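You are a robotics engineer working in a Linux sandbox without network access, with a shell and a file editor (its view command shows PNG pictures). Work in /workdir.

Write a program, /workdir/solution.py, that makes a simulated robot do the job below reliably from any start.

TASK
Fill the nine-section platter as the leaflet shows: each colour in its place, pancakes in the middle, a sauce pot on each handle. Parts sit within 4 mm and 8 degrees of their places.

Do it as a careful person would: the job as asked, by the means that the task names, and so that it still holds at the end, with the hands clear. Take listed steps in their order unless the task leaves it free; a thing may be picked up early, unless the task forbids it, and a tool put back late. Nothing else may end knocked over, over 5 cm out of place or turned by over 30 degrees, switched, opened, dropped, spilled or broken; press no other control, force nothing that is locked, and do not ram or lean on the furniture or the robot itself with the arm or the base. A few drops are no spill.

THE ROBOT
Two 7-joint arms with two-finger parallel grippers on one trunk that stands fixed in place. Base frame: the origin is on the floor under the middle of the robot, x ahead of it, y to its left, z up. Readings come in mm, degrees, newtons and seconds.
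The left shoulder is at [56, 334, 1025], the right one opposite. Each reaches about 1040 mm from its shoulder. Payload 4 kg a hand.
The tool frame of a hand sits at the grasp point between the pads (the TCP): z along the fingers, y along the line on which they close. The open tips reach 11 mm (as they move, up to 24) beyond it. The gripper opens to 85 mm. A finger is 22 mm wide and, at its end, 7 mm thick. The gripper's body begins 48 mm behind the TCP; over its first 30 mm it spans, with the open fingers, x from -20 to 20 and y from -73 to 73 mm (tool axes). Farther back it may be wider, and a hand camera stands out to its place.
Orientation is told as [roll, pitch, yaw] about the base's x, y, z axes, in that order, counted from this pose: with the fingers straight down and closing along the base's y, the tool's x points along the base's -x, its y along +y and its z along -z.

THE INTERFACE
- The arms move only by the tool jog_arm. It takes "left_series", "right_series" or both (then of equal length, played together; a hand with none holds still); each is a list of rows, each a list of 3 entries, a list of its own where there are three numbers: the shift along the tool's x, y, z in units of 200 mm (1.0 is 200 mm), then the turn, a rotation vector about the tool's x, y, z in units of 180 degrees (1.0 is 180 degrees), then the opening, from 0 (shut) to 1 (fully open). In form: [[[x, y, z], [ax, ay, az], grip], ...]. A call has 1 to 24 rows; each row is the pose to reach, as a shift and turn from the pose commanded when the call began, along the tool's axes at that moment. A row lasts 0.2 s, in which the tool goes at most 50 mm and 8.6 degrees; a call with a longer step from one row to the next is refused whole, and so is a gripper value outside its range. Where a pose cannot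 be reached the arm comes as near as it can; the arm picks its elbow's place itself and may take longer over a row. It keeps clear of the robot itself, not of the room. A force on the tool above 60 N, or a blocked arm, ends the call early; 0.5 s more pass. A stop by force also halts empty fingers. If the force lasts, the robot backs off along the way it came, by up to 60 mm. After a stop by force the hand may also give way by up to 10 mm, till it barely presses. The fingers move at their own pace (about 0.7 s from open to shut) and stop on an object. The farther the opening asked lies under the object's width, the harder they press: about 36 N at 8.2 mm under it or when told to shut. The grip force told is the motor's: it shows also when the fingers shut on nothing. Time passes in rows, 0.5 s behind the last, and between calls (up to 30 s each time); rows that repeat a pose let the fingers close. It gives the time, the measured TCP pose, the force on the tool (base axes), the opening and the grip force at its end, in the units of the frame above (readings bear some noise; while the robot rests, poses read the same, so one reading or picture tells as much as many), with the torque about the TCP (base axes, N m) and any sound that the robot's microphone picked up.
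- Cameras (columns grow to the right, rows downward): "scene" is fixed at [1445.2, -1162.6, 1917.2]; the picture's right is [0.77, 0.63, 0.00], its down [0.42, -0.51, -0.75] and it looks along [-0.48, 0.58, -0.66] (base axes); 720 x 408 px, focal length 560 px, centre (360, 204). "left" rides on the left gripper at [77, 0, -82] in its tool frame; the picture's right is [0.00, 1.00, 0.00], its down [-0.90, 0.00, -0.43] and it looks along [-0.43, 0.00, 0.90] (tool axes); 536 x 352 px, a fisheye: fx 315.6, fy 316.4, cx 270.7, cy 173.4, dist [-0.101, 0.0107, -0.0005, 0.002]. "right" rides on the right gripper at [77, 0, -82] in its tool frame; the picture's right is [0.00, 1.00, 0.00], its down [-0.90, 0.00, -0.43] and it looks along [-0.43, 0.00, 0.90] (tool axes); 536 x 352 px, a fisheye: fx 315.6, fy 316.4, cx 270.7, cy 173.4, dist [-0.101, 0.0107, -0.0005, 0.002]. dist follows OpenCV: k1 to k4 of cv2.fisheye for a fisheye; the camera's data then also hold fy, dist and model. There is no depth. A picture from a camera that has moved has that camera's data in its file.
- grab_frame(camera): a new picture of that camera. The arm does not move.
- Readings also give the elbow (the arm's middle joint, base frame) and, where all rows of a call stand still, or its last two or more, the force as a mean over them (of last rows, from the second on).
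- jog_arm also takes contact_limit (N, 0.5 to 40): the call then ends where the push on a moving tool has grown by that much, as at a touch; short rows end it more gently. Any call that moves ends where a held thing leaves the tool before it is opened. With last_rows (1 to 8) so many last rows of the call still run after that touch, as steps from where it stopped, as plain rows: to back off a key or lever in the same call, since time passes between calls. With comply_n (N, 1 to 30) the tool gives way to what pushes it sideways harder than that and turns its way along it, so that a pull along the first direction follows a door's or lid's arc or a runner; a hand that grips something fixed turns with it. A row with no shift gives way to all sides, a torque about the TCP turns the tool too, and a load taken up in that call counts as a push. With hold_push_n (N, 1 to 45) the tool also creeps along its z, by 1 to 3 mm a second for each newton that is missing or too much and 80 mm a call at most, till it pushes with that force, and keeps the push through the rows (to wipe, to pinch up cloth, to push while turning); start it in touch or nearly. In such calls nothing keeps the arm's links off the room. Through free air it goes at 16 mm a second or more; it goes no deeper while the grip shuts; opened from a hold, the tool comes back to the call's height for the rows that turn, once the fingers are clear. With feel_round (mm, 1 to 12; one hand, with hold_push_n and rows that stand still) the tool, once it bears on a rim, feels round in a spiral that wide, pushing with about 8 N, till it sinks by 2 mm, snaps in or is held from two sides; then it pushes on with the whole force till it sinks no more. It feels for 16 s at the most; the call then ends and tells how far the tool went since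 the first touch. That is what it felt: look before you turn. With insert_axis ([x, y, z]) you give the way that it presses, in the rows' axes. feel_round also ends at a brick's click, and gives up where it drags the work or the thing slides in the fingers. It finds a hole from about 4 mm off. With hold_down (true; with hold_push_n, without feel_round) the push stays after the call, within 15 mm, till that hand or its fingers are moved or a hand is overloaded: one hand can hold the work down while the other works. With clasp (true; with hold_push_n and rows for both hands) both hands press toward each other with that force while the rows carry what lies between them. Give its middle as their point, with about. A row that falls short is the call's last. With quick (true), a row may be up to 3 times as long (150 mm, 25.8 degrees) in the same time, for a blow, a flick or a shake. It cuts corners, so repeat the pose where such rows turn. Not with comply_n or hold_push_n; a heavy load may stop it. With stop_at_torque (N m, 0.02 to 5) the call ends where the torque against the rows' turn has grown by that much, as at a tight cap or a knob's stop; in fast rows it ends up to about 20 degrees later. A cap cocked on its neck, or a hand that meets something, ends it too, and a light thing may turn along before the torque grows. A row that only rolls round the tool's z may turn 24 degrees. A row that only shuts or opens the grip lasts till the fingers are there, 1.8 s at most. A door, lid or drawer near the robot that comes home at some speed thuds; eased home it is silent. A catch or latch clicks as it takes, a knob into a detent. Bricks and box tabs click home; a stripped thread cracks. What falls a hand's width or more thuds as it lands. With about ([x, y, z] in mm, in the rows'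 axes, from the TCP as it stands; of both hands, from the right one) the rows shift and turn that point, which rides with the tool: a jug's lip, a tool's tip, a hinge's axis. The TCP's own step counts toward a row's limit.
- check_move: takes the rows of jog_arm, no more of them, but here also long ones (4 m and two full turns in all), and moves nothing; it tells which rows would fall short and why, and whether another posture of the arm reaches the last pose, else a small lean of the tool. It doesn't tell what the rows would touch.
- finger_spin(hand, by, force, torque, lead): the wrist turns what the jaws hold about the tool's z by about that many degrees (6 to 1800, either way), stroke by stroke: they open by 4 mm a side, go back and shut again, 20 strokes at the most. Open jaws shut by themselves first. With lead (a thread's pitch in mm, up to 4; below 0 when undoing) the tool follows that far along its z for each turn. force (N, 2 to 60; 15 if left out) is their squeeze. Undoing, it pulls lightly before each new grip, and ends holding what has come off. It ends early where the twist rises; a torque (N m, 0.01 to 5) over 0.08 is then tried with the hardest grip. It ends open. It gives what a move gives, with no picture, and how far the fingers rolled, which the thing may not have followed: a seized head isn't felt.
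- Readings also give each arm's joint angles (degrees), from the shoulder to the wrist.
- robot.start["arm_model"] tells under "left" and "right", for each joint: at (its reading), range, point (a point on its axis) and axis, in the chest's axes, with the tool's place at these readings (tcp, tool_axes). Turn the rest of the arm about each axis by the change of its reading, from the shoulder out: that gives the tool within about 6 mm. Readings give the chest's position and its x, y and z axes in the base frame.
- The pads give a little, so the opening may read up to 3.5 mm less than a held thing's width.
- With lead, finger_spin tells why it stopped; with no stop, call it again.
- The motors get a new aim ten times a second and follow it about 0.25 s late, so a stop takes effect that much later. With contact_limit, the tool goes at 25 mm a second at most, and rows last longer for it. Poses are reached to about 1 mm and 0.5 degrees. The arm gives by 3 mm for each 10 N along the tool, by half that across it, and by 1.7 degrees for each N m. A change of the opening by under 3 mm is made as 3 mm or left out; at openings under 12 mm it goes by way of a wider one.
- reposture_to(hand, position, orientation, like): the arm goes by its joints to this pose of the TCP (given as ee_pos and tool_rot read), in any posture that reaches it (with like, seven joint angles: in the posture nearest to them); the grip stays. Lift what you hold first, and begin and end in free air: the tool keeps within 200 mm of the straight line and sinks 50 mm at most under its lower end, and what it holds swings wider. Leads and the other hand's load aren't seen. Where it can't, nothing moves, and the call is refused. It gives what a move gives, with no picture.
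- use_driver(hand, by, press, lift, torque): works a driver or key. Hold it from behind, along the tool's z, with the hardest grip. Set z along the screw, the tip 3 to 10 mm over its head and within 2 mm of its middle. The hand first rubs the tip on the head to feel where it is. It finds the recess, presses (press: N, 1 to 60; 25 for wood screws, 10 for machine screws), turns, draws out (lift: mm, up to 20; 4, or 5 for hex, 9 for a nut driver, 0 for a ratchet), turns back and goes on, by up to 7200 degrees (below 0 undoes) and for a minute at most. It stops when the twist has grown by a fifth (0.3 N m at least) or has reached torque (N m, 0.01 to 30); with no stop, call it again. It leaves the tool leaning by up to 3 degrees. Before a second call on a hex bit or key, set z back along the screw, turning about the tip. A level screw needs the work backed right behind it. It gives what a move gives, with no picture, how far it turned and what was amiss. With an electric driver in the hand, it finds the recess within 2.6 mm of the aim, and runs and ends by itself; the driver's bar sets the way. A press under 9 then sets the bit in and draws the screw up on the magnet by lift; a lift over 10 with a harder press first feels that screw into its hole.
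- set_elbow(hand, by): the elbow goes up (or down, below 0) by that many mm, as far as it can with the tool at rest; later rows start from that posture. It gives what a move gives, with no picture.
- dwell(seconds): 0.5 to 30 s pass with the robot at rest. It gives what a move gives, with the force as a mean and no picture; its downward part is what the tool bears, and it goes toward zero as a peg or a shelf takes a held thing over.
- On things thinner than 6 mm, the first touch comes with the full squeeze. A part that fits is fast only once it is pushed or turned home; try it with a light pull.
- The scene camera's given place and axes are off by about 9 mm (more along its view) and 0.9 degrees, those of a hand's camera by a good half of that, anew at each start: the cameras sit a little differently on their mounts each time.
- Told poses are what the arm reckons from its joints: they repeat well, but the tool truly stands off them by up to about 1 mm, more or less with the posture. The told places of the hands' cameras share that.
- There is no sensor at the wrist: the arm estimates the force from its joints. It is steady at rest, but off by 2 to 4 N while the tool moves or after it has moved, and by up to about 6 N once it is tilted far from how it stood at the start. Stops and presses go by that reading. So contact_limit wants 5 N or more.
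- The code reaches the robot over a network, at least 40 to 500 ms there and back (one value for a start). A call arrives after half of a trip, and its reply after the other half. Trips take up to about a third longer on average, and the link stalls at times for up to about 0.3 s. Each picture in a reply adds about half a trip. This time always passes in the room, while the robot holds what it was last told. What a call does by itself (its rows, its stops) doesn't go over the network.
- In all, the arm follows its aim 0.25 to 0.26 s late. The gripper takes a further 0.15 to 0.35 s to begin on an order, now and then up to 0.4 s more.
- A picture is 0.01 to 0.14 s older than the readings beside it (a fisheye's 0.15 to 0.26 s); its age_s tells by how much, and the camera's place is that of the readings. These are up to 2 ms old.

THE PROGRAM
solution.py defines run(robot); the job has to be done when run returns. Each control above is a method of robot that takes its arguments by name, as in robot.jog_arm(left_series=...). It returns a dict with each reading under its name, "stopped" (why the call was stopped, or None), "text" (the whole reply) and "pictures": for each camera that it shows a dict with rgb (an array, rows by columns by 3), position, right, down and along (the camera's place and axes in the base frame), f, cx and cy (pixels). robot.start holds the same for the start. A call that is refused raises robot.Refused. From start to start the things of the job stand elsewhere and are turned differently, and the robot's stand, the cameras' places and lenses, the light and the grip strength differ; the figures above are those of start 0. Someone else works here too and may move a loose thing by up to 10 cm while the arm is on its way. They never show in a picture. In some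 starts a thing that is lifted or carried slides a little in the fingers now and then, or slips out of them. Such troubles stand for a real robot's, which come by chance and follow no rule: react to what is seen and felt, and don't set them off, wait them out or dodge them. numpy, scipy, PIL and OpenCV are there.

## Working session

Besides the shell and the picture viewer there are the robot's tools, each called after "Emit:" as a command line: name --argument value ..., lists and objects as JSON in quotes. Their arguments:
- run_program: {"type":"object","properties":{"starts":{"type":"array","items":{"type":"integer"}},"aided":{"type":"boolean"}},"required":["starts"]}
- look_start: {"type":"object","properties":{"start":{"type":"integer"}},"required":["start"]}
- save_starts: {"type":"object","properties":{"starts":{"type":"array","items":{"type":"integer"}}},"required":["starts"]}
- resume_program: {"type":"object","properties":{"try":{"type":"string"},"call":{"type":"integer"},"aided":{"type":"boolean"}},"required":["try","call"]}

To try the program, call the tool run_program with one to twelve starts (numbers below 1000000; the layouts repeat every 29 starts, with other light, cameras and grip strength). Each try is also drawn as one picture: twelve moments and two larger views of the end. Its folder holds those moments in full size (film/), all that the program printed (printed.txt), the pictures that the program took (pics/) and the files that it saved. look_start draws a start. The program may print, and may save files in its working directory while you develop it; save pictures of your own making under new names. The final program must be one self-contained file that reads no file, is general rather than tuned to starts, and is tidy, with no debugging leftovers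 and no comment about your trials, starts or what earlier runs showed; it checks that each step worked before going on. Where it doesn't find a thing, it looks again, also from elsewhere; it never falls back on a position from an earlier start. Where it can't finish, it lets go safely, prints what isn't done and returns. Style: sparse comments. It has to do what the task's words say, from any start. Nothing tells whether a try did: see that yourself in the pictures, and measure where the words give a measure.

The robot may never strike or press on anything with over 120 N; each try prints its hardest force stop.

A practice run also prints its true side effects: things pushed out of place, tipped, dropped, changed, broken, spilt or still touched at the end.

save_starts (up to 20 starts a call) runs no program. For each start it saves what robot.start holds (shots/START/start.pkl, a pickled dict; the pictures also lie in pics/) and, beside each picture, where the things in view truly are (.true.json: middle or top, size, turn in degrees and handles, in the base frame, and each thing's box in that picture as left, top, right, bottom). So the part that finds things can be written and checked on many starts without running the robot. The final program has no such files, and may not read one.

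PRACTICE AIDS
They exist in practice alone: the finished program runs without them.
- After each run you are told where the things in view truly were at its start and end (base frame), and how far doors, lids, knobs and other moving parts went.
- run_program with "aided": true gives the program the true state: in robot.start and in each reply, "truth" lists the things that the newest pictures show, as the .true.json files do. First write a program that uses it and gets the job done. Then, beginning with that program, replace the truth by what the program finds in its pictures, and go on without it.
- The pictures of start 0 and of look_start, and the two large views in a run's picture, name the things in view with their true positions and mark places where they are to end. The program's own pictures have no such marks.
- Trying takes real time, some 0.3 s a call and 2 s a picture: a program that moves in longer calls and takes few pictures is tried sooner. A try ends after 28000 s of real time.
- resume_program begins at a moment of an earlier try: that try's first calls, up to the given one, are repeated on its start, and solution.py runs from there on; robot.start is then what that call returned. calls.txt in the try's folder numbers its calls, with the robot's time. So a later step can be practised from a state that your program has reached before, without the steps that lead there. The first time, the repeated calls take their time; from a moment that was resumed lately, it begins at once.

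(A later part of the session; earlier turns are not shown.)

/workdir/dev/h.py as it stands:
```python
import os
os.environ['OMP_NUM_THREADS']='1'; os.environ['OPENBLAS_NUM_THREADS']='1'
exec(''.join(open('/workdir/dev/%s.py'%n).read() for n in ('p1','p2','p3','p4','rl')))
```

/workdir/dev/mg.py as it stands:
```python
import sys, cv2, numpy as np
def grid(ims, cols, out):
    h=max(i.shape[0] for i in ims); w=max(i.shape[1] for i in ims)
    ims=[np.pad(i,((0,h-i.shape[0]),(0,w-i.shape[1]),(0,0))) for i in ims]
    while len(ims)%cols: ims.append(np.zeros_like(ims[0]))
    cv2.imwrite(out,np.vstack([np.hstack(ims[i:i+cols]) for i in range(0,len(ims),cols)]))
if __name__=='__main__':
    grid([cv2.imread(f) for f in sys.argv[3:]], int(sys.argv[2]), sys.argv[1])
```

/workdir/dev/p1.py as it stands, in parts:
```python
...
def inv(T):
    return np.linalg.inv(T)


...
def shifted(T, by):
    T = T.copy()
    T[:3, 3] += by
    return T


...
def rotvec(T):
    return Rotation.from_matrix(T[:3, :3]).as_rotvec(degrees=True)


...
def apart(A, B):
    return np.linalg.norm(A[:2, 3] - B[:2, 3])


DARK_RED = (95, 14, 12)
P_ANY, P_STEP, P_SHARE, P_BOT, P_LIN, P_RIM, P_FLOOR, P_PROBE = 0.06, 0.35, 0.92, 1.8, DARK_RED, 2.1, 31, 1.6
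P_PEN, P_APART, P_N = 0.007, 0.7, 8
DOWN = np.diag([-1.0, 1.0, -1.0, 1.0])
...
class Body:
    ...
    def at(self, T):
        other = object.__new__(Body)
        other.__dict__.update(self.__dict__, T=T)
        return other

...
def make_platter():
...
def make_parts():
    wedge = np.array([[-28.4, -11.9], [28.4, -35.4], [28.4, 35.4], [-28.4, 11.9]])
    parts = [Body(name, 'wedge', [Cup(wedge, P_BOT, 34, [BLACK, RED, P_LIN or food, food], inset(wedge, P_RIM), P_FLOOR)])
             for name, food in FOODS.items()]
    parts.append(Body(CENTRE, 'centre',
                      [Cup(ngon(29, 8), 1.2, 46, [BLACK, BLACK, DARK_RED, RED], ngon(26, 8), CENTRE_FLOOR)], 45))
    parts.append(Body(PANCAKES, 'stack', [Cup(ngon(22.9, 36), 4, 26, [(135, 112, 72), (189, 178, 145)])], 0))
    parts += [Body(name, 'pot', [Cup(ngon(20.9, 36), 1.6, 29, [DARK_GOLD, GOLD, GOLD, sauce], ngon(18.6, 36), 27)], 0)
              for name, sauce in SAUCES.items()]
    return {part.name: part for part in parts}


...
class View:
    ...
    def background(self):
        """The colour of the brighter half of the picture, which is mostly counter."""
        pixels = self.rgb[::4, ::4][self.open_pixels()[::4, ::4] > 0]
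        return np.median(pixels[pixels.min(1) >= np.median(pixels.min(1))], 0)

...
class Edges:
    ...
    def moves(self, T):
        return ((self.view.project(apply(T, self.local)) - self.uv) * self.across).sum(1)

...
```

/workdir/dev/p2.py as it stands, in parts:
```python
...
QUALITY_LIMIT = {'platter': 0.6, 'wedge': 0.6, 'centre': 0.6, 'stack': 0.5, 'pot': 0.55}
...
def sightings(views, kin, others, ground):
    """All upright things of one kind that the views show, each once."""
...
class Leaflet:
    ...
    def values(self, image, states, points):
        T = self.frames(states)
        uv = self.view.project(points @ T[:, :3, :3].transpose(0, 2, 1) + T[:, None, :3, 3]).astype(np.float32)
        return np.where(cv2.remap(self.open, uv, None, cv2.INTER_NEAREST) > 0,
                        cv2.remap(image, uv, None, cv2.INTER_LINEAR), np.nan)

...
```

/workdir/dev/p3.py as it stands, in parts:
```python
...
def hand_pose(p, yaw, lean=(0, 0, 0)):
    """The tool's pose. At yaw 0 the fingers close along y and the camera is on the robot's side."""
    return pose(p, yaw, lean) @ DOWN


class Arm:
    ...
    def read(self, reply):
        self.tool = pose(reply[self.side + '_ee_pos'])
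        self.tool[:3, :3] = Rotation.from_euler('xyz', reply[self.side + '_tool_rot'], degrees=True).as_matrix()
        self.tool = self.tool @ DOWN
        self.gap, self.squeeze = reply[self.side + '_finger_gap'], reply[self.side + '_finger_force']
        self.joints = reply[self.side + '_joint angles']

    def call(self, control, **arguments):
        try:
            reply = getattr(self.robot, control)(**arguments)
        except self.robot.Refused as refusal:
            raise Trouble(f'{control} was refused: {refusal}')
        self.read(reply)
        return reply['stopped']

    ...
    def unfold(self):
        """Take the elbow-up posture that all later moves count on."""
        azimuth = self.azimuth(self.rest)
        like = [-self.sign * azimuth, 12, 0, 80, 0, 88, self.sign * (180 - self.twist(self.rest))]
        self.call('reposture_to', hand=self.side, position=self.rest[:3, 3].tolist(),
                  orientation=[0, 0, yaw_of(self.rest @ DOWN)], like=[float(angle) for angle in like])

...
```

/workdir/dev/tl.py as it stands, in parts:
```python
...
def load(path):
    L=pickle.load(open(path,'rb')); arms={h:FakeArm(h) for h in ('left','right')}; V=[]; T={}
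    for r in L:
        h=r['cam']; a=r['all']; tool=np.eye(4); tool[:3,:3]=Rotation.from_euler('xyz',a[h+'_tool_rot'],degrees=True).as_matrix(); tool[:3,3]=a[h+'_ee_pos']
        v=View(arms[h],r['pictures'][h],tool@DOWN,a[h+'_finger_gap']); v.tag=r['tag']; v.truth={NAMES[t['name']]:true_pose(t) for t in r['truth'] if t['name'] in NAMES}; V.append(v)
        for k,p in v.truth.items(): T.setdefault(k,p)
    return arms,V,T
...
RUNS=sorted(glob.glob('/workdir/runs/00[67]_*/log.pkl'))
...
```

View /workdir/v/a.png

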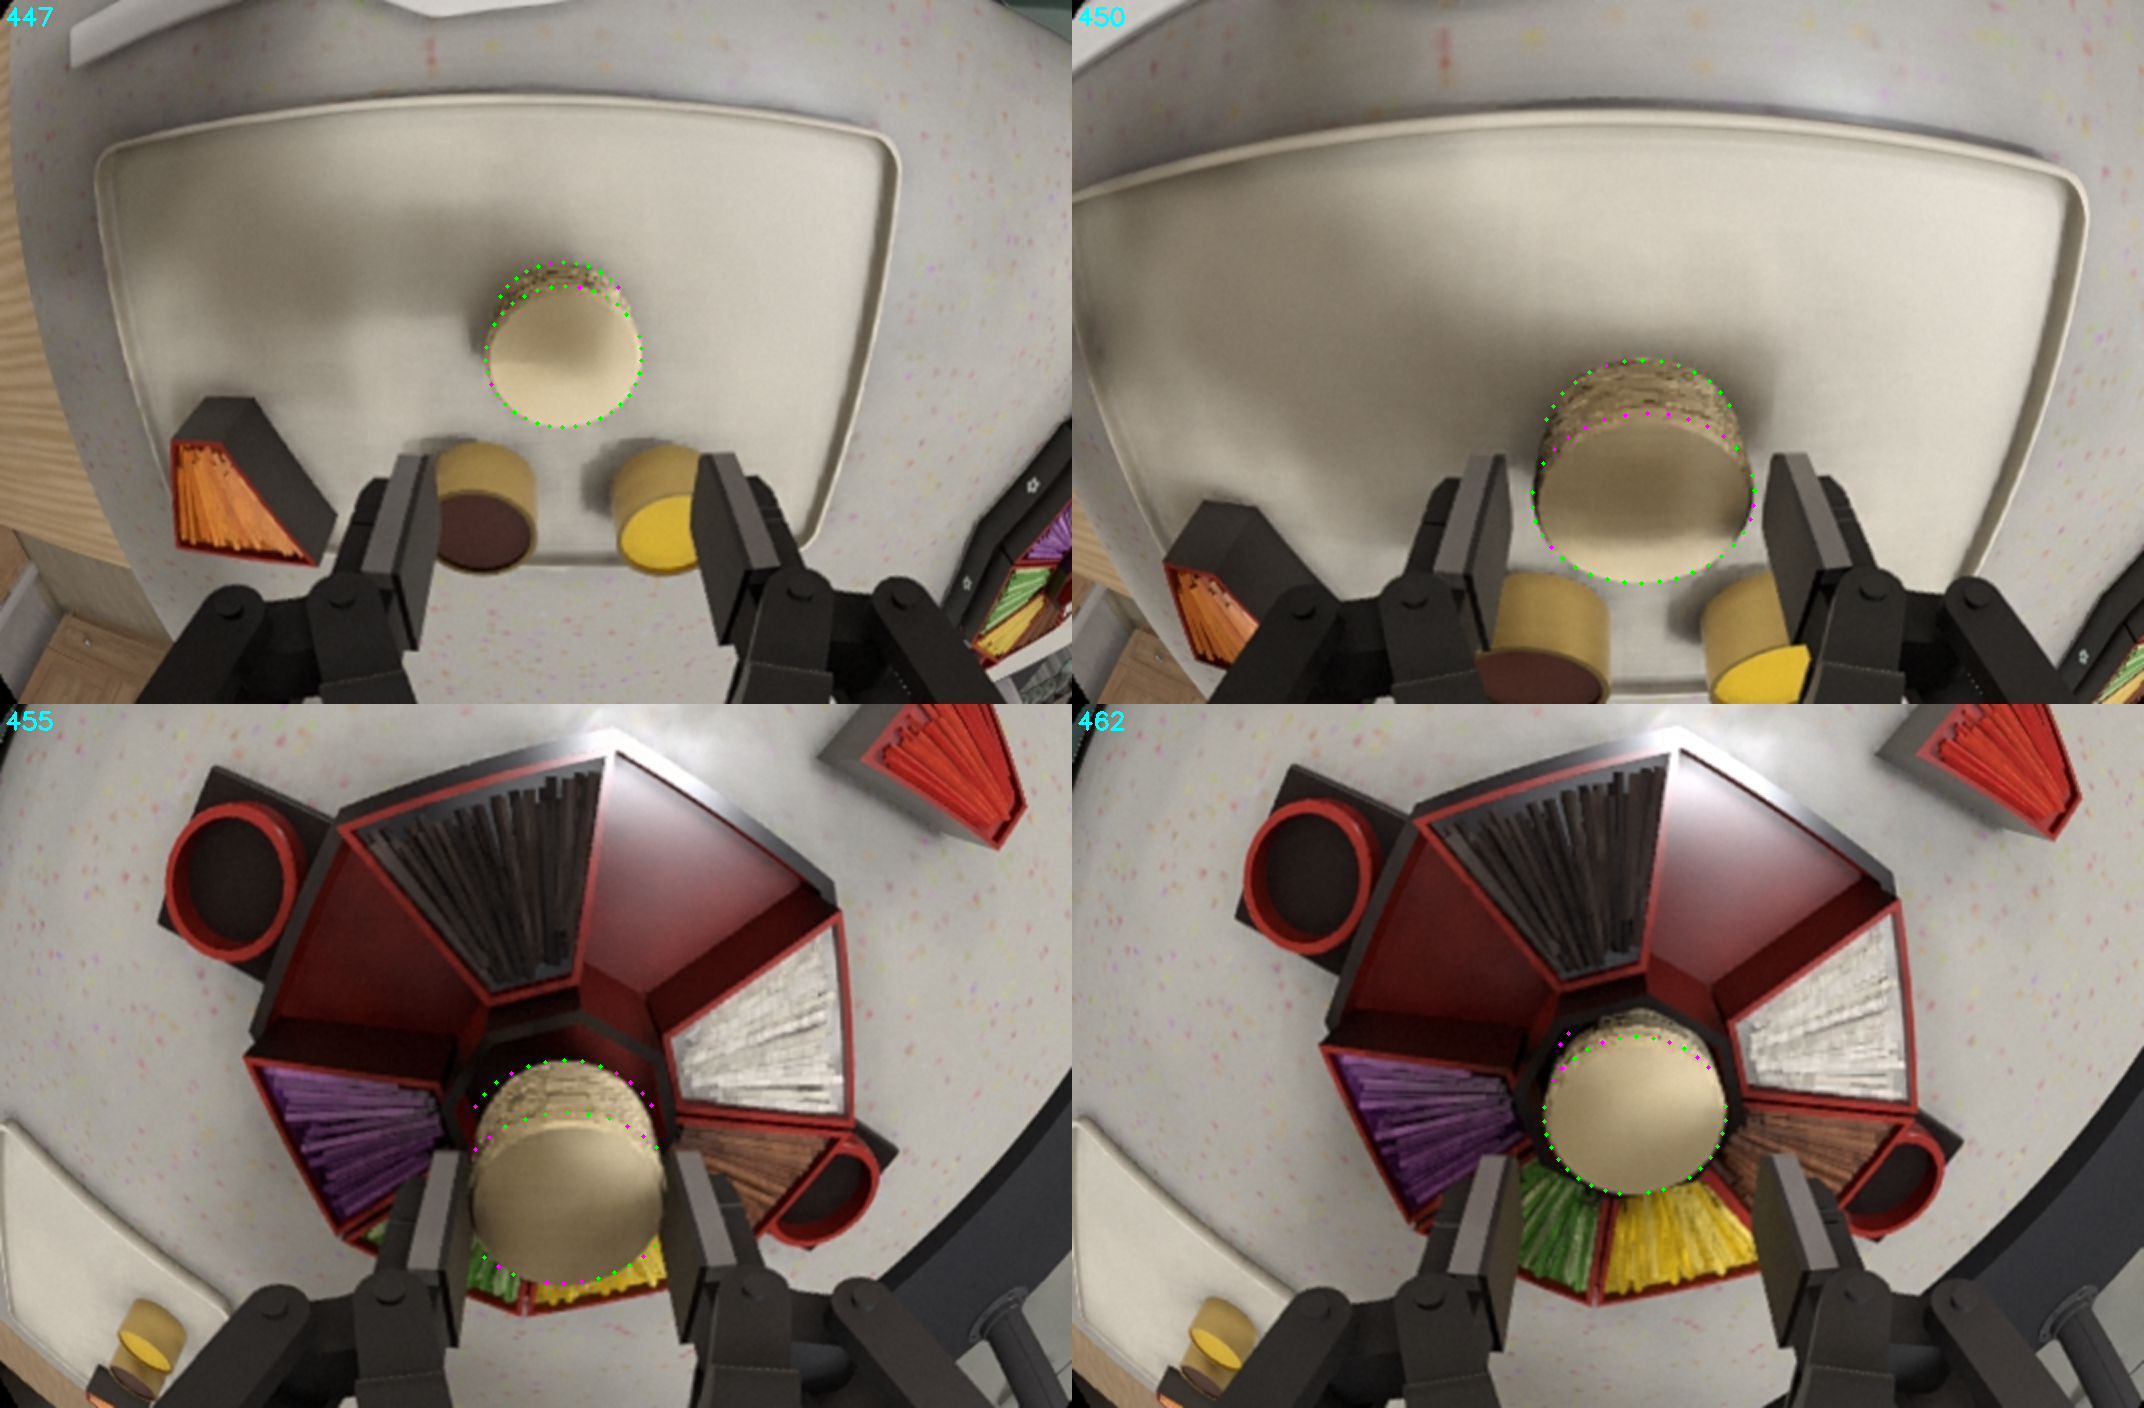

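```bash
cd /workdir && export OMP_NUM_THREADS=1 OPENBLAS_NUM_THREADS=1 && sed -i "s/Cup(ngon(22.9, 36), 4, 26,/Cup(ngon(P_R, 48), P_Z, 26,/; s/^P_PEN, P_APART/P_R, P_Z = 22.9, 4\nP_PEN, P_APART/" dev/p1.py && python3 dev/u4.py stack "P_R=22.9" "P_Z=2" "P_Z=0.5" "P_R=22.5" "P_Z=2" "P_R=22.1" "P_Z=0.5" "P_R=21.7" | awk '{printf "%s ", $0; if (NR%4==0) print ""}' | sed 's/| false q [0-9. ]*max [0-9.]*//g; s/| rep [0-9. ]*max [0-9.]*//g; s/sd [0-9.]*//g; s/min [0-9.]*//g; s/max [0-9.]*//g'
cat > dev/t7b.py <<'EOF'
exec(open('/workdir/dev/p1.py').read()+open('/workdir/dev/p2.py').read()); exec(open('/workdir/dev/tl.py').read())
CAL=pickle.load(open('/workdir/dev/cal.pkl','rb'))
D=[]
for path in RUNS:
    arms,V,T=load(path)
    for h,a in arms.items(): a.white=np.median([v.background() for v in V if v.arm is a and v.tag in('sweep','cal')],0); a.mount=CAL[path,h]
    D.append(([v for v in V if v.tag=='sweep'],T))
cache={}; _pr=proposals
def proposals(view,body,ground,most):
    k=(id(view),body.kind)
    if k not in cache: cache[k]=_pr(view,body,ground,most)
    return cache[k]
for a in sys.argv[1:]:
    exec(a); print(a); parts=make_parts(); P=make_platter()
    for k in QUALITY_LIMIT: QUALITY_LIMIT[k]=0.4
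    for kind in ('wedge','centre','stack','pot'):
        kin=[p for p in parts.values() if p.kind==kind]; good=[];bad=[];miss=[]
        for vs,T in D:
            S=sightings(vs,kin,[P.at(T['platter'])],852); got=set()
            for s in S:
                n=min(s.gaps,key=s.gaps.get)
                if n in T and apart(s.T,T[n])<12: good.append((s.quality,s.quality-s.gaps[n])); got.add(n)
                else: bad.append((s.quality,s.quality-s.gaps[n]))
            miss+=[p.name for p in kin if p.name not in got]
        good,bad=np.array(good),np.array(bad+[(0,-1)])
        print('  ',kind,'good q',np.sort(good[:,0])[:3],'q-c',np.sort(good[:,1])[:3],'bad',len(bad)-1,-np.sort(-bad[:,0])[:3],-np.sort(-bad[:,1])[:3],miss)
EOF
python3 dev/t7b.py "P_R=22.4;P_Z=2" "P_PROBE=1.2" "P_SHARE=0.5;P_STEP=0.25"
```

```text
P_R=22.9   held  n1 q 0.54  | dz -0.41  | tilt 1.09      hover n2 q 0.82  | dz -0.53  | tilt 1.35      low   n1 q 0.79  | dz -0.97  | tilt 2.08    
P_Z=2   held  n1 q 0.59  | dz -1.17  | tilt 2.27      hover n2 q 0.80  | dz -1.15  | tilt 2.23      low   n1 q 0.74  | dz -1.86  | tilt 3.48    
P_Z=0.5   held  n1 q 0.66  | dz -1.04  | tilt 3.34      hover n2 q 0.74  | dz -1.29  | tilt 2.55      low   n1 q 0.74  | dz -2.73  | tilt 3.31    
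P_R=22.5   held  n1 q 0.62  | dz -1.55  | tilt 3.50      hover n2 q 0.81  | dz -0.41  | tilt 3.03      low   n1 q 0.78  | dz -1.47  | tilt 3.83    
P_Z=2   held  n1 q 0.63  | dz -0.48  | tilt 2.62      hover n2 q 0.82  | dz -0.15  | tilt 2.34      low   n1 q 0.76  | dz -0.68  | tilt 3.47    
P_R=22.1   held  n1 q 0.61  | dz 0.57  | tilt 2.99      hover n2 q 0.78  | dz 1.45  | tilt 2.29      low   n1 q 0.83  | dz 0.89  | tilt 0.76    
P_Z=0.5   held  n1 q 0.63  | dz -0.34  | tilt 3.79      hover n2 q 0.78  | dz 1.21  | tilt 2.90      low   n1 q 0.79  | dz 0.06  | tilt 1.42    
P_R=21.7   held  n1 q 0.61  | dz -0.61  | tilt 3.90      hover n2 q 0.66  | dz 0.95  | tilt 2.27      low   n1 q 0.78  | dz 1.11  | tilt 1.70    
P_R=22.4;P_Z=2
   wedge good q [0.69 0.71 0.73] q-c [0.5  0.51 0.56] bad 16 [0.52 0.49 0.48] [0.37 0.3  0.3 ] ['red pepper', 'red pepper', 'red pepper', 'red pepper']
   centre good q [0.78 0.9  0.9 ] q-c [0.45 0.6  0.6 ] bad 45 [0.66 0.55 0.55] [0.25 0.19 0.18] []
   stack good q [0.64 0.66 0.67] q-c [0.44 0.48 0.5 ] bad 13 [0.82 0.64 0.64] [0.19 0.18 0.05] []
   pot good q [0.56 0.57 0.57] q-c [0.22 0.23 0.27] bad 48 [0.6  0.59 0.59] [0.16 0.11 0.11] []
P_PROBE=1.2
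   wedge good q [0.66 0.69 0.7 ] q-c [0.46 0.48 0.48] bad 18 [0.53 0.51 0.5 ] [0.38 0.34 0.34] []
   centre good q [0.78 0.89 0.9 ] q-c [0.45 0.6  0.6 ] bad 47 [0.66 0.58 0.53] [0.24 0.19 0.16] []
   stack good q [0.64 0.65 0.66] q-c [0.44 0.48 0.5 ] bad 14 [0.82 0.64 0.61] [0.21 0.18 0.05] []
   pot good q [0.57 0.57 0.62] q-c [0.26 0.26 0.27] bad 56 [0.6  0.6  0.59] [0.17 0.1  0.07] []
P_SHARE=0.5;P_STEP=0.25
   wedge good q [0.58 0.58 0.61] q-c [0.44 0.45 0.45] bad 1 [0.47 0.  ] [ 0.12 -1.  ] []
   centre good q [0.78 0.85 0.87] q-c [0.45 0.54 0.57] bad 8 [0.49 0.48 0.45] [ 0.14  0.1  -0.09] []
   stack good q [0.56 0.59 0.6 ] q-c [0.41 0.47 0.48] bad 8 [0.81 0.63 0.6 ] [0.17 0.09 0.05] []
   pot good q [0.48 0.51 0.56] q-c [0.12 0.14 0.25] bad 18 [0.55 0.52 0.48] [ 0.1  -0.01 -0.02] []
```

```bash
cd /workdir && sed -i "s/P_R, P_Z = 22.9, 4/P_R, P_Z = 22.6, 3/; s/DARK_RED, 2.1, 31, 1.6/DARK_RED, 2.1, 31, 1.2/" dev/p1.py && cat dev/p1.py dev/p2.py dev/p3.py > solution.py && cat >> solution.py <<'EOF'

def run(robot):
    import pickle
    out=[]; rng=np.random.default_rng(1)
    for side,p,yaw in (('right',(560,0,980),140),('left',(620,120,980),200)):
        arm=Arm(robot,side); arm.unfold()
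        cmd=arm.tool.copy()
        def go(T,tag,**k):
            nonlocal cmd
            poses=arm.path(cmd,T,10 if k else 36); poses=poses+poses[-1:]
            for chunk in np.array_split(np.arange(len(poses)), -(-len(poses) // 21)):
                steps=[inv(cmd)@poses[i] for i in chunk]
                rows=[[(S[:3,3]/200).tolist(),(rotvec(S)/180).tolist(),1] for S in steps]
                s=arm.call('jog_arm',**{side+'_series':rows},**k)
                before=cmd; cmd=poses[chunk[-1]]
            out.append((side,tag,before,cmd,arm.tool.copy(),s,arm.joints))
        T0=hand_pose(p,yaw); go(T0,'far')
        for k in ({},{'contact_limit':7}):
            for size in (0.3,0.6,1.0,2,5,20):
                for i in range(8):
                    d=rng.normal(size=3); d*=size/np.linalg.norm(d)
                    go(shifted(cmd,d),(size,bool(k)),**k)
                go(T0,'back')
        for i in range(4):
            go(shifted(T0,rng.normal(size=3)*10),'move'); go(cmd,'still'); arm.call('dwell',seconds=1); out.append((side,'dwell',cmd,cmd,arm.tool.copy(),None,arm.joints))
        go(arm.rest,'far')
    pickle.dump(out,open('moves.pkl','wb'))
EOF
```

```text
(no output)
```

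Emit:
run_program --starts '[0]' --aided true

```text
start 0: the program ran to its end; ended at 367 s after 246 calls; force stops 0; side effects: none; picture: runs/009_start0/film.png
truly, at the start (base frame, mm): lacquer platter middle [607.0, 65.0, 861.0], turned -171.0 degrees; cucumber dish middle [739.0, -315.0, 871.0], turned 92.0 degrees; egg yolk dish middle [653.0, -315.0, 871.0], turned -89.0 degrees; beef dish middle [653.0, -220.0, 871.0], turned -90.0 degrees; egg white dish middle [736.0, 474.0, 871.0], turned 89.0 degrees; red pepper dish middle [739.0, -410.0, 871.0], turned -87.0 degrees; mushroom dish middle [653.0, -410.0, 871.0], turned -94.0 degrees; carrot dish middle [650.0, 475.0, 871.0], turned 92.0 degrees; red cabbage dish middle [739.0, -220.0, 871.0], turned -90.0 degrees; eight-sided dish middle [742.0, 279.0, 877.0], turned -90.0 degrees; pancake stack middle [706.0, 348.0, 867.0], turned 87.0 degrees; mustard pot middle [639.0, 308.0, 868.0], turned 80.0 degrees; soy sauce pot middle [641.0, 377.0, 868.0], turned -176.0 degrees; leaflet middle [673.0, -689.0, 983.0], turned -89.0 degrees
truly, at the end (base frame, mm): lacquer platter middle [607.0, 65.0, 861.0], turned -171.0 degrees; cucumber dish middle [739.0, -315.0, 871.0], turned 92.0 degrees; egg yolk dish middle [653.0, -315.0, 871.0], turned -89.0 degrees; beef dish middle [653.0, -220.0, 871.0], turned -90.0 degrees; egg white dish middle [736.0, 474.0, 871.0], turned 89.0 degrees; red pepper dish middle [739.0, -410.0, 871.0], turned -87.0 degrees; mushroom dish middle [653.0, -410.0, 871.0], turned -94.0 degrees; carrot dish middle [650.0, 475.0, 871.0], turned 92.0 degrees; red cabbage dish middle [739.0, -220.0, 871.0], turned -90.0 degrees; eight-sided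 dish middle [742.0, 279.0, 877.0], turned -90.0 degrees; pancake stack middle [706.0, 348.0, 867.0], turned 87.0 degrees; mustard pot middle [639.0, 308.0, 868.0], turned 80.0 degrees; soy sauce pot middle [641.0, 377.0, 868.0], turned -176.0 degrees; leaflet middle [673.0, -689.0, 983.0], turned -89.0 degrees; small cream tray middle [692.0, 379.0, 856.0], turned -90.0 degrees; small green tray middle [696.0, -315.0, 856.0], turned -90.0 degrees
truly, parts that move: canister lever turns from 0 (shut) to 45 (open) degrees: 0 at the start, 0 to 0 on the way, 0 at the end; middle island drawer slides from 0 (shut) to 359 (open) mm: 0 at the start, 0 to 0 on the way, 0 at the end; camping stove knob turns from 0 (shut) to 150 (open) degrees: 0 at the start, 0 to 0 on the way, 0 at the end; left island drawer slides from 0 (shut) to 359 (open) mm: 0 at the start, 0 to 0 on the way, 0 at the end
```

```bash
cd /workdir && cat > dev/u5.py <<'EOF'
exec(open('/workdir/dev/h.py').read())
O=pickle.load(open('/workdir/runs/009_start0/moves.pkl','rb'))
last=None
for side,tag,b,c,m,s,j in O:
    e=m[:3,3]-c[:3,3]; d=c[:3,3]-b[:3,3]; r=rotvec(m@inv(c))
    if side=='right' and (not isinstance(tag,tuple) or tag in((0.3,False),(1.0,False),(5,True),(1.0,True))): print(tag,'ask',d,'moved',None if last is None else m[:3,3]-last,'err',e,r,s or '')
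    last=m[:3,3]
for side in('right','left'):
  for tag in [(z,k) for k in (False,True) for z in (0.3,0.6,1.0,2,5,20)]:
    E=np.array([m[:3,3]-c[:3,3] for sd,t,b,c,m,s,j in O if t==tag and sd==side]); Dd=np.array([c[:3,3]-b[:3,3] for sd,t,b,c,m,s,j in O if t==tag and sd==side])
    print(side,tag,'mean',E.mean(0),'sd',E.std(0),'along %.2f'%np.mean((E*Dd).sum(1)/np.linalg.norm(Dd,axis=1)))
EOF
python3 dev/u5.py
```

```text
far ask [ 160.2  479.7 -160.2] moved None err [-1.7  0.6  0.4] [0.14 0.01 0.2 ] 
(0.3, False) ask [0.11 0.26 0.1 ] moved [ 0.2 -0.1  0.4] err [-1.61  0.24  0.7 ] [0.14 0.01 0.2 ] 
(0.3, False) ask [-0.24  0.16  0.08] moved [ 0.   0.  -0.1] err [-1.37  0.08  0.51] [0.14 0.01 0.2 ] 
(0.3, False) ask [-0.18  0.2   0.13] moved [-0.8  0.9 -0.1] err [-1.99  0.78  0.29] [0.14 0.01 0.2 ] 
(0.3, False) ask [0.14 0.01 0.26] moved [ 0.1 -0.1  0. ] err [-2.03  0.66  0.03] [0.14 0.01 0.2 ] 
(0.3, False) ask [-0.25 -0.05 -0.16] moved [-0.1  0.1  0. ] err [-1.88  0.82  0.19] [0.14 0.01 0.2 ] 
(0.3, False) ask [ 0.27  0.02 -0.13] moved [ 0.1 -0.1  0. ] err [-2.05  0.7   0.32] [0.14 0.01 0.2 ] 
(0.3, False) ask [-0.28 -0.09  0.  ] moved [-0.1  0.   0. ] err [-1.87  0.79  0.32] [0.14 0.01 0.2 ] 
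(0.3, False) ask [-0.05  0.23  0.18] moved [0.1 0.  0. ] err [-1.72  0.56  0.13] [0.14 0.01 0.2 ] 
back ask [ 0.48 -0.74 -0.47] moved [ 0.8 -1.   0. ] err [-1.4  0.3  0.6] [0.14 0.01 0.2 ] 
back ask [-0.03  1.85  0.58] moved [0.1 1.1 1.1] err [-1.4  0.1  0.7] [0.14 0.01 0.2 ] 
(1.0, False) ask [0.53 0.8  0.29] moved [0.1 1.7 0. ] err [-1.83  1.    0.41] [0.14 0.01 0.2 ] 
(1.0, False) ask [-0.68  0.61 -0.42] moved [0.  0.  0.1] err [-1.15  0.4   0.93] [0.14 0.01 0.2 ] 
(1.0, False) ask [ 0.53 -0.65  0.55] moved [0. 0. 0.] err [-1.68  1.04  0.38] [0.14 0.01 0.2 ] 
(1.0, False) ask [-0.02 -0.97 -0.24] moved [-0.1 -1.6  0.1] err [-1.77  0.41  0.72] [0.14 0.01 0.2 ] 
(1.0, False) ask [ 0.05  0.27 -0.96] moved [-0.1  0.  -1.4] err [-1.92  0.14  0.28] [0.14 0.01 0.2 ] 
(1.0, False) ask [-0.91  0.16 -0.38] moved [-0.7  1.   0. ] err [-1.71  0.98  0.67] [0.14 0.01 0.2 ] 
(1.0, False) ask [ 0.13  0.41 -0.9 ] moved [ 0.3 -0.1 -0.9] err [-1.54  0.47  0.67] [0.14 0.01 0.2 ] 
(1.0, False) ask [ 0.2   0.95 -0.23] moved [-0.7  0.6  0. ] err [-2.44  0.11  0.9 ] [0.14 0.01 0.2 ] 
back ask [ 0.16 -1.59  2.3 ] moved [ 0.9 -0.5  2.4] err [-1.7  1.2  1. ] [0.14 0.01 0.2 ] 
back ask [-2.61 -2.18  2.24] moved [-2.  -2.2  2. ] err [-1.7  0.6  1. ] [0.14 0.01 0.2 ] 
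back ask [-9.09  8.02  0.5 ] moved [-8.8  7.9  1.1] err [-1.9  0.6  0.8] [0.14 0.01 0.2 ] 
back ask [22.57  1.74 55.43] moved [21.8  1.4 55.2] err [-2.4  0.1  0.1] [0.14 0.01 0.2 ] 
back ask [-0.1  -0.37  0.42] moved [-0.1  0.   0. ] err [-1.7  0.9  0.4] [0.14 0.01 0.2 ] 
back ask [ 0.54 -0.32  0.04] moved [ 0.  -0.1  0. ] err [-2.3  0.7  0.1] [0.14 0.01 0.2 ] 
(1.0, True) ask [ 0.33 -0.94  0.01] moved [ 0.8 -1.1 -0.1] err [-1.83  0.54 -0.01] [0.14 0.01 0.2 ] 
(1.0, True) ask [-0.82  0.56  0.09] moved [-0.8  0.9  0.1] err [-1.81  0.88  0.  ] [0.14 0.01 0.2 ] 
(1.0, True) ask [ 0.25 -0.49  0.84] moved [ 0.7 -0.8  1.2] err [-1.36  0.57  0.36] [0.14 0.01 0.2 ] 
(1.0, True) ask [ 0.87 -0.46  0.16] moved [ 0.6 -1.1 -0.1] err [-1.64 -0.07  0.1 ] [0.14 0.01 0.2 ] 
(1.0, True) ask [-0.47 -0.02 -0.88] moved [-0.1  0.   0. ] err [-1.27 -0.06  0.99] [0.14 0.01 0.2 ] 
(1.0, True) ask [ 0.88 -0.46 -0.14] moved [0. 0. 0.] err [-2.15  0.4   1.12] [0.14 0.01 0.2 ] 
(1.0, True) ask [ 0.59 -0.76 -0.28] moved [ 0.8 -0.8 -1.2] err [-1.93  0.36  0.21] [0.14 0.01 0.2 ] 
(1.0, True) ask [-0.43 -0.1  -0.9 ] moved [ 0.   0.3 -1. ] err [-1.5   0.76  0.1 ] [0.14 0.01 0.2 ] 
back ask [-1.2   2.66  1.1 ] moved [-1.5  1.7  2.3] err [-1.8 -0.2  1.3] [0.14 0.01 0.2 ] 
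back ask [2.6  5.52 5.11] moved [2.2 5.4 4.4] err [-1.7  0.   0. ] [0.14 0.01 0.2 ] 
(5, True) ask [ 1.67 -3.11  3.54] moved [ 2.3 -3.1  4.1] err [-1.07  0.01  0.56] [0.14 0.01 0.2 ] 
(5, True) ask [-3.22  3.63 -1.21] moved [-3.5  3.5 -0.9] err [-1.35 -0.12  0.87] [0.14 0.01 0.2 ] 
(5, True) ask [-4.54  1.82 -1.05] moved [-4.5  2.4 -1. ] err [-1.32  0.46  0.92] [0.14 0.01 0.2 ] 
(5, True) ask [ 3.43 -3.58 -0.63] moved [ 2.6 -3.5 -1.4] err [-2.14  0.54  0.15] [0.14 0.01 0.2 ] 
(5, True) ask [ 1.18 -3.59  3.27] moved [ 1.2 -3.7  4.1] err [-2.13  0.44  0.98] [0.14 0.01 0.2 ] 
(5, True) ask [-2.37 -4.39  0.39] moved [-1.9 -4.5  0.5] err [-1.66  0.32  1.09] [0.14 0.01 0.2 ] 
(5, True) ask [ 2.23 -1.15 -4.32] moved [ 2.4 -1.2 -5. ] err [-1.49  0.27  0.42] [0.14 0.01 0.2 ] 
(5, True) ask [ 1.45 -4.13 -2.42] moved [ 1.3 -4.  -2.6] err [-1.64  0.4   0.23] [0.14 0.01 0.2 ] 
back ask [ 0.16 14.5   2.43] moved [ 0.5 13.8  2.5] err [-1.3 -0.3  0.3] [0.14 0.01 0.2 ] 
back ask [-38.74 -20.69  96.64] moved [-38.8 -21.2  96.9] err [-1.9  0.   0.5] [0.14 0.01 0.2 ] 
move ask [-13.92  -2.26  -8.75] moved [-13.7  -2.4  -8.2] err [-1.68 -0.14  1.05] [0.14 0.01 0.2 ] 
still ask [0. 0. 0.] moved [ 0.   0.1 -0.4] err [-1.68 -0.04  0.65] [0.14 0.01 0.2 ] 
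dwell ask [0. 0. 0.] moved [0.  0.  0.1] err [-1.68 -0.04  0.75] [0.14 0.01 0.2 ] 
move ask [23.94  3.7  16.58] moved [23.5  4.2 16.3] err [-2.11  0.46  0.48] [0.14 0.01 0.2 ] 
still ask [0. 0. 0.] moved [-0.1 -0.1  0.2] err [-2.21  0.36  0.68] [0.14 0.01 0.2 ] 
dwell ask [0. 0. 0.] moved [ 0.   0.  -0.1] err [-2.21  0.36  0.58] [0.14 0.01 0.2 ] 
move ask [ -8.67   1.19 -15.65] moved [ -8.1   1.2 -15.3] err [-1.65  0.37  0.93] [0.14 0.01 0.2 ] 
still ask [0. 0. 0.] moved [ 0.   0.  -0.1] err [-1.65  0.37  0.83] [0.14 0.01 0.2 ] 
dwell ask [0. 0. 0.] moved [0. 0. 0.] err [-1.65  0.37  0.83] [0.14 0.01 0.2 ] 
move ask [ 5.33 15.22  4.73] moved [ 4.8 14.8  4.1] err [-2.18 -0.05  0.2 ] [0.14 0.01 0.2 ] 
still ask [0. 0. 0.] moved [ 0.  -0.1  0.3] err [-2.18 -0.15  0.5 ] [0.14 0.01 0.2 ] 
dwell ask [0. 0. 0.] moved [0. 0. 0.] err [-2.18 -0.15  0.5 ] [0.14 0.01 0.2 ] 
far ask [-166.68 -497.85  163.1 ] moved [-165.2 -498.1  161.8] err [-0.7 -0.4 -0.8] [ 0.1 -0.2  0.1] 
right (0.3, False) mean [-1.81  0.58  0.31] sd [0.22 0.26 0.2 ] along 0.47
right (0.6, False) mean [-1.72  0.48  0.48] sd [0.14 0.29 0.24] along -0.16
right (1.0, False) mean [-1.76  0.57  0.62] sd [0.34 0.36 0.22] along -0.17
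right (2, False) mean [-2.06  0.62  0.55] sd [0.38 0.11 0.37] along -0.57
right (5, False) mean [-1.81  0.61  0.48] sd [0.37 0.12 0.15] along -0.57
right (20, False) mean [-1.77  0.4   0.63] sd [0.13 0.18 0.24] along -0.04
right (0.3, True) mean [-1.6   0.49  0.83] sd [0.44 0.22 0.22] along -0.19
right (0.6, True) mean [-1.78  0.34  0.44] sd [0.29 0.21 0.28] along 0.19
right (1.0, True) mean [-1.69  0.42  0.36] sd [0.28 0.32 0.42] along -0.54
right (2, True) mean [-1.81  0.16  0.56] sd [0.27 0.33 0.24] along 0.09
right (5, True) mean [-1.6   0.29  0.65] sd [0.36 0.22 0.34] along -0.21
right (20, True) mean [-1.72  0.33  0.43] sd [0.26 0.12 0.3 ] along -0.58
left (0.3, False) mean [-0.58 -0.17  0.47] sd [0.18 0.25 0.1 ] along -0.02
left (0.6, False) mean [-0.73  0.06  0.24] sd [0.16 0.3  0.26] along -0.23
left (1.0, False) mean [-0.44 -0.1   0.34] sd [0.28 0.13 0.28] along -0.02
left (2, False) mean [-0.29 -0.1   0.25] sd [0.22 0.22 0.22] along -0.15
left (5, False) mean [-0.64 -0.14  0.06] sd [0.26 0.39 0.25] along -0.06
left (20, False) mean [-0.64 -0.34  0.18] sd [0.33 0.26 0.13] along -0.17
left (0.3, True) mean [-0.57 -0.26  0.72] sd [0.29 0.28 0.14] along -0.57
left (0.6, True) mean [-0.44 -0.4   0.17] sd [0.36 0.32 0.24] along -0.25
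left (1.0, True) mean [-0.76 -0.28  0.06] sd [0.15 0.24 0.19] along -0.02
left (2, True) mean [-0.49 -0.45  0.29] sd [0.2  0.29 0.24] along 0.28
left (5, True) mean [-0.43 -0.45  0.01] sd [0.31 0.23 0.26] along -0.21
left (20, True) mean [-0.3  -0.54  0.25] sd [0.22 0.37 0.25] along -0.25
```

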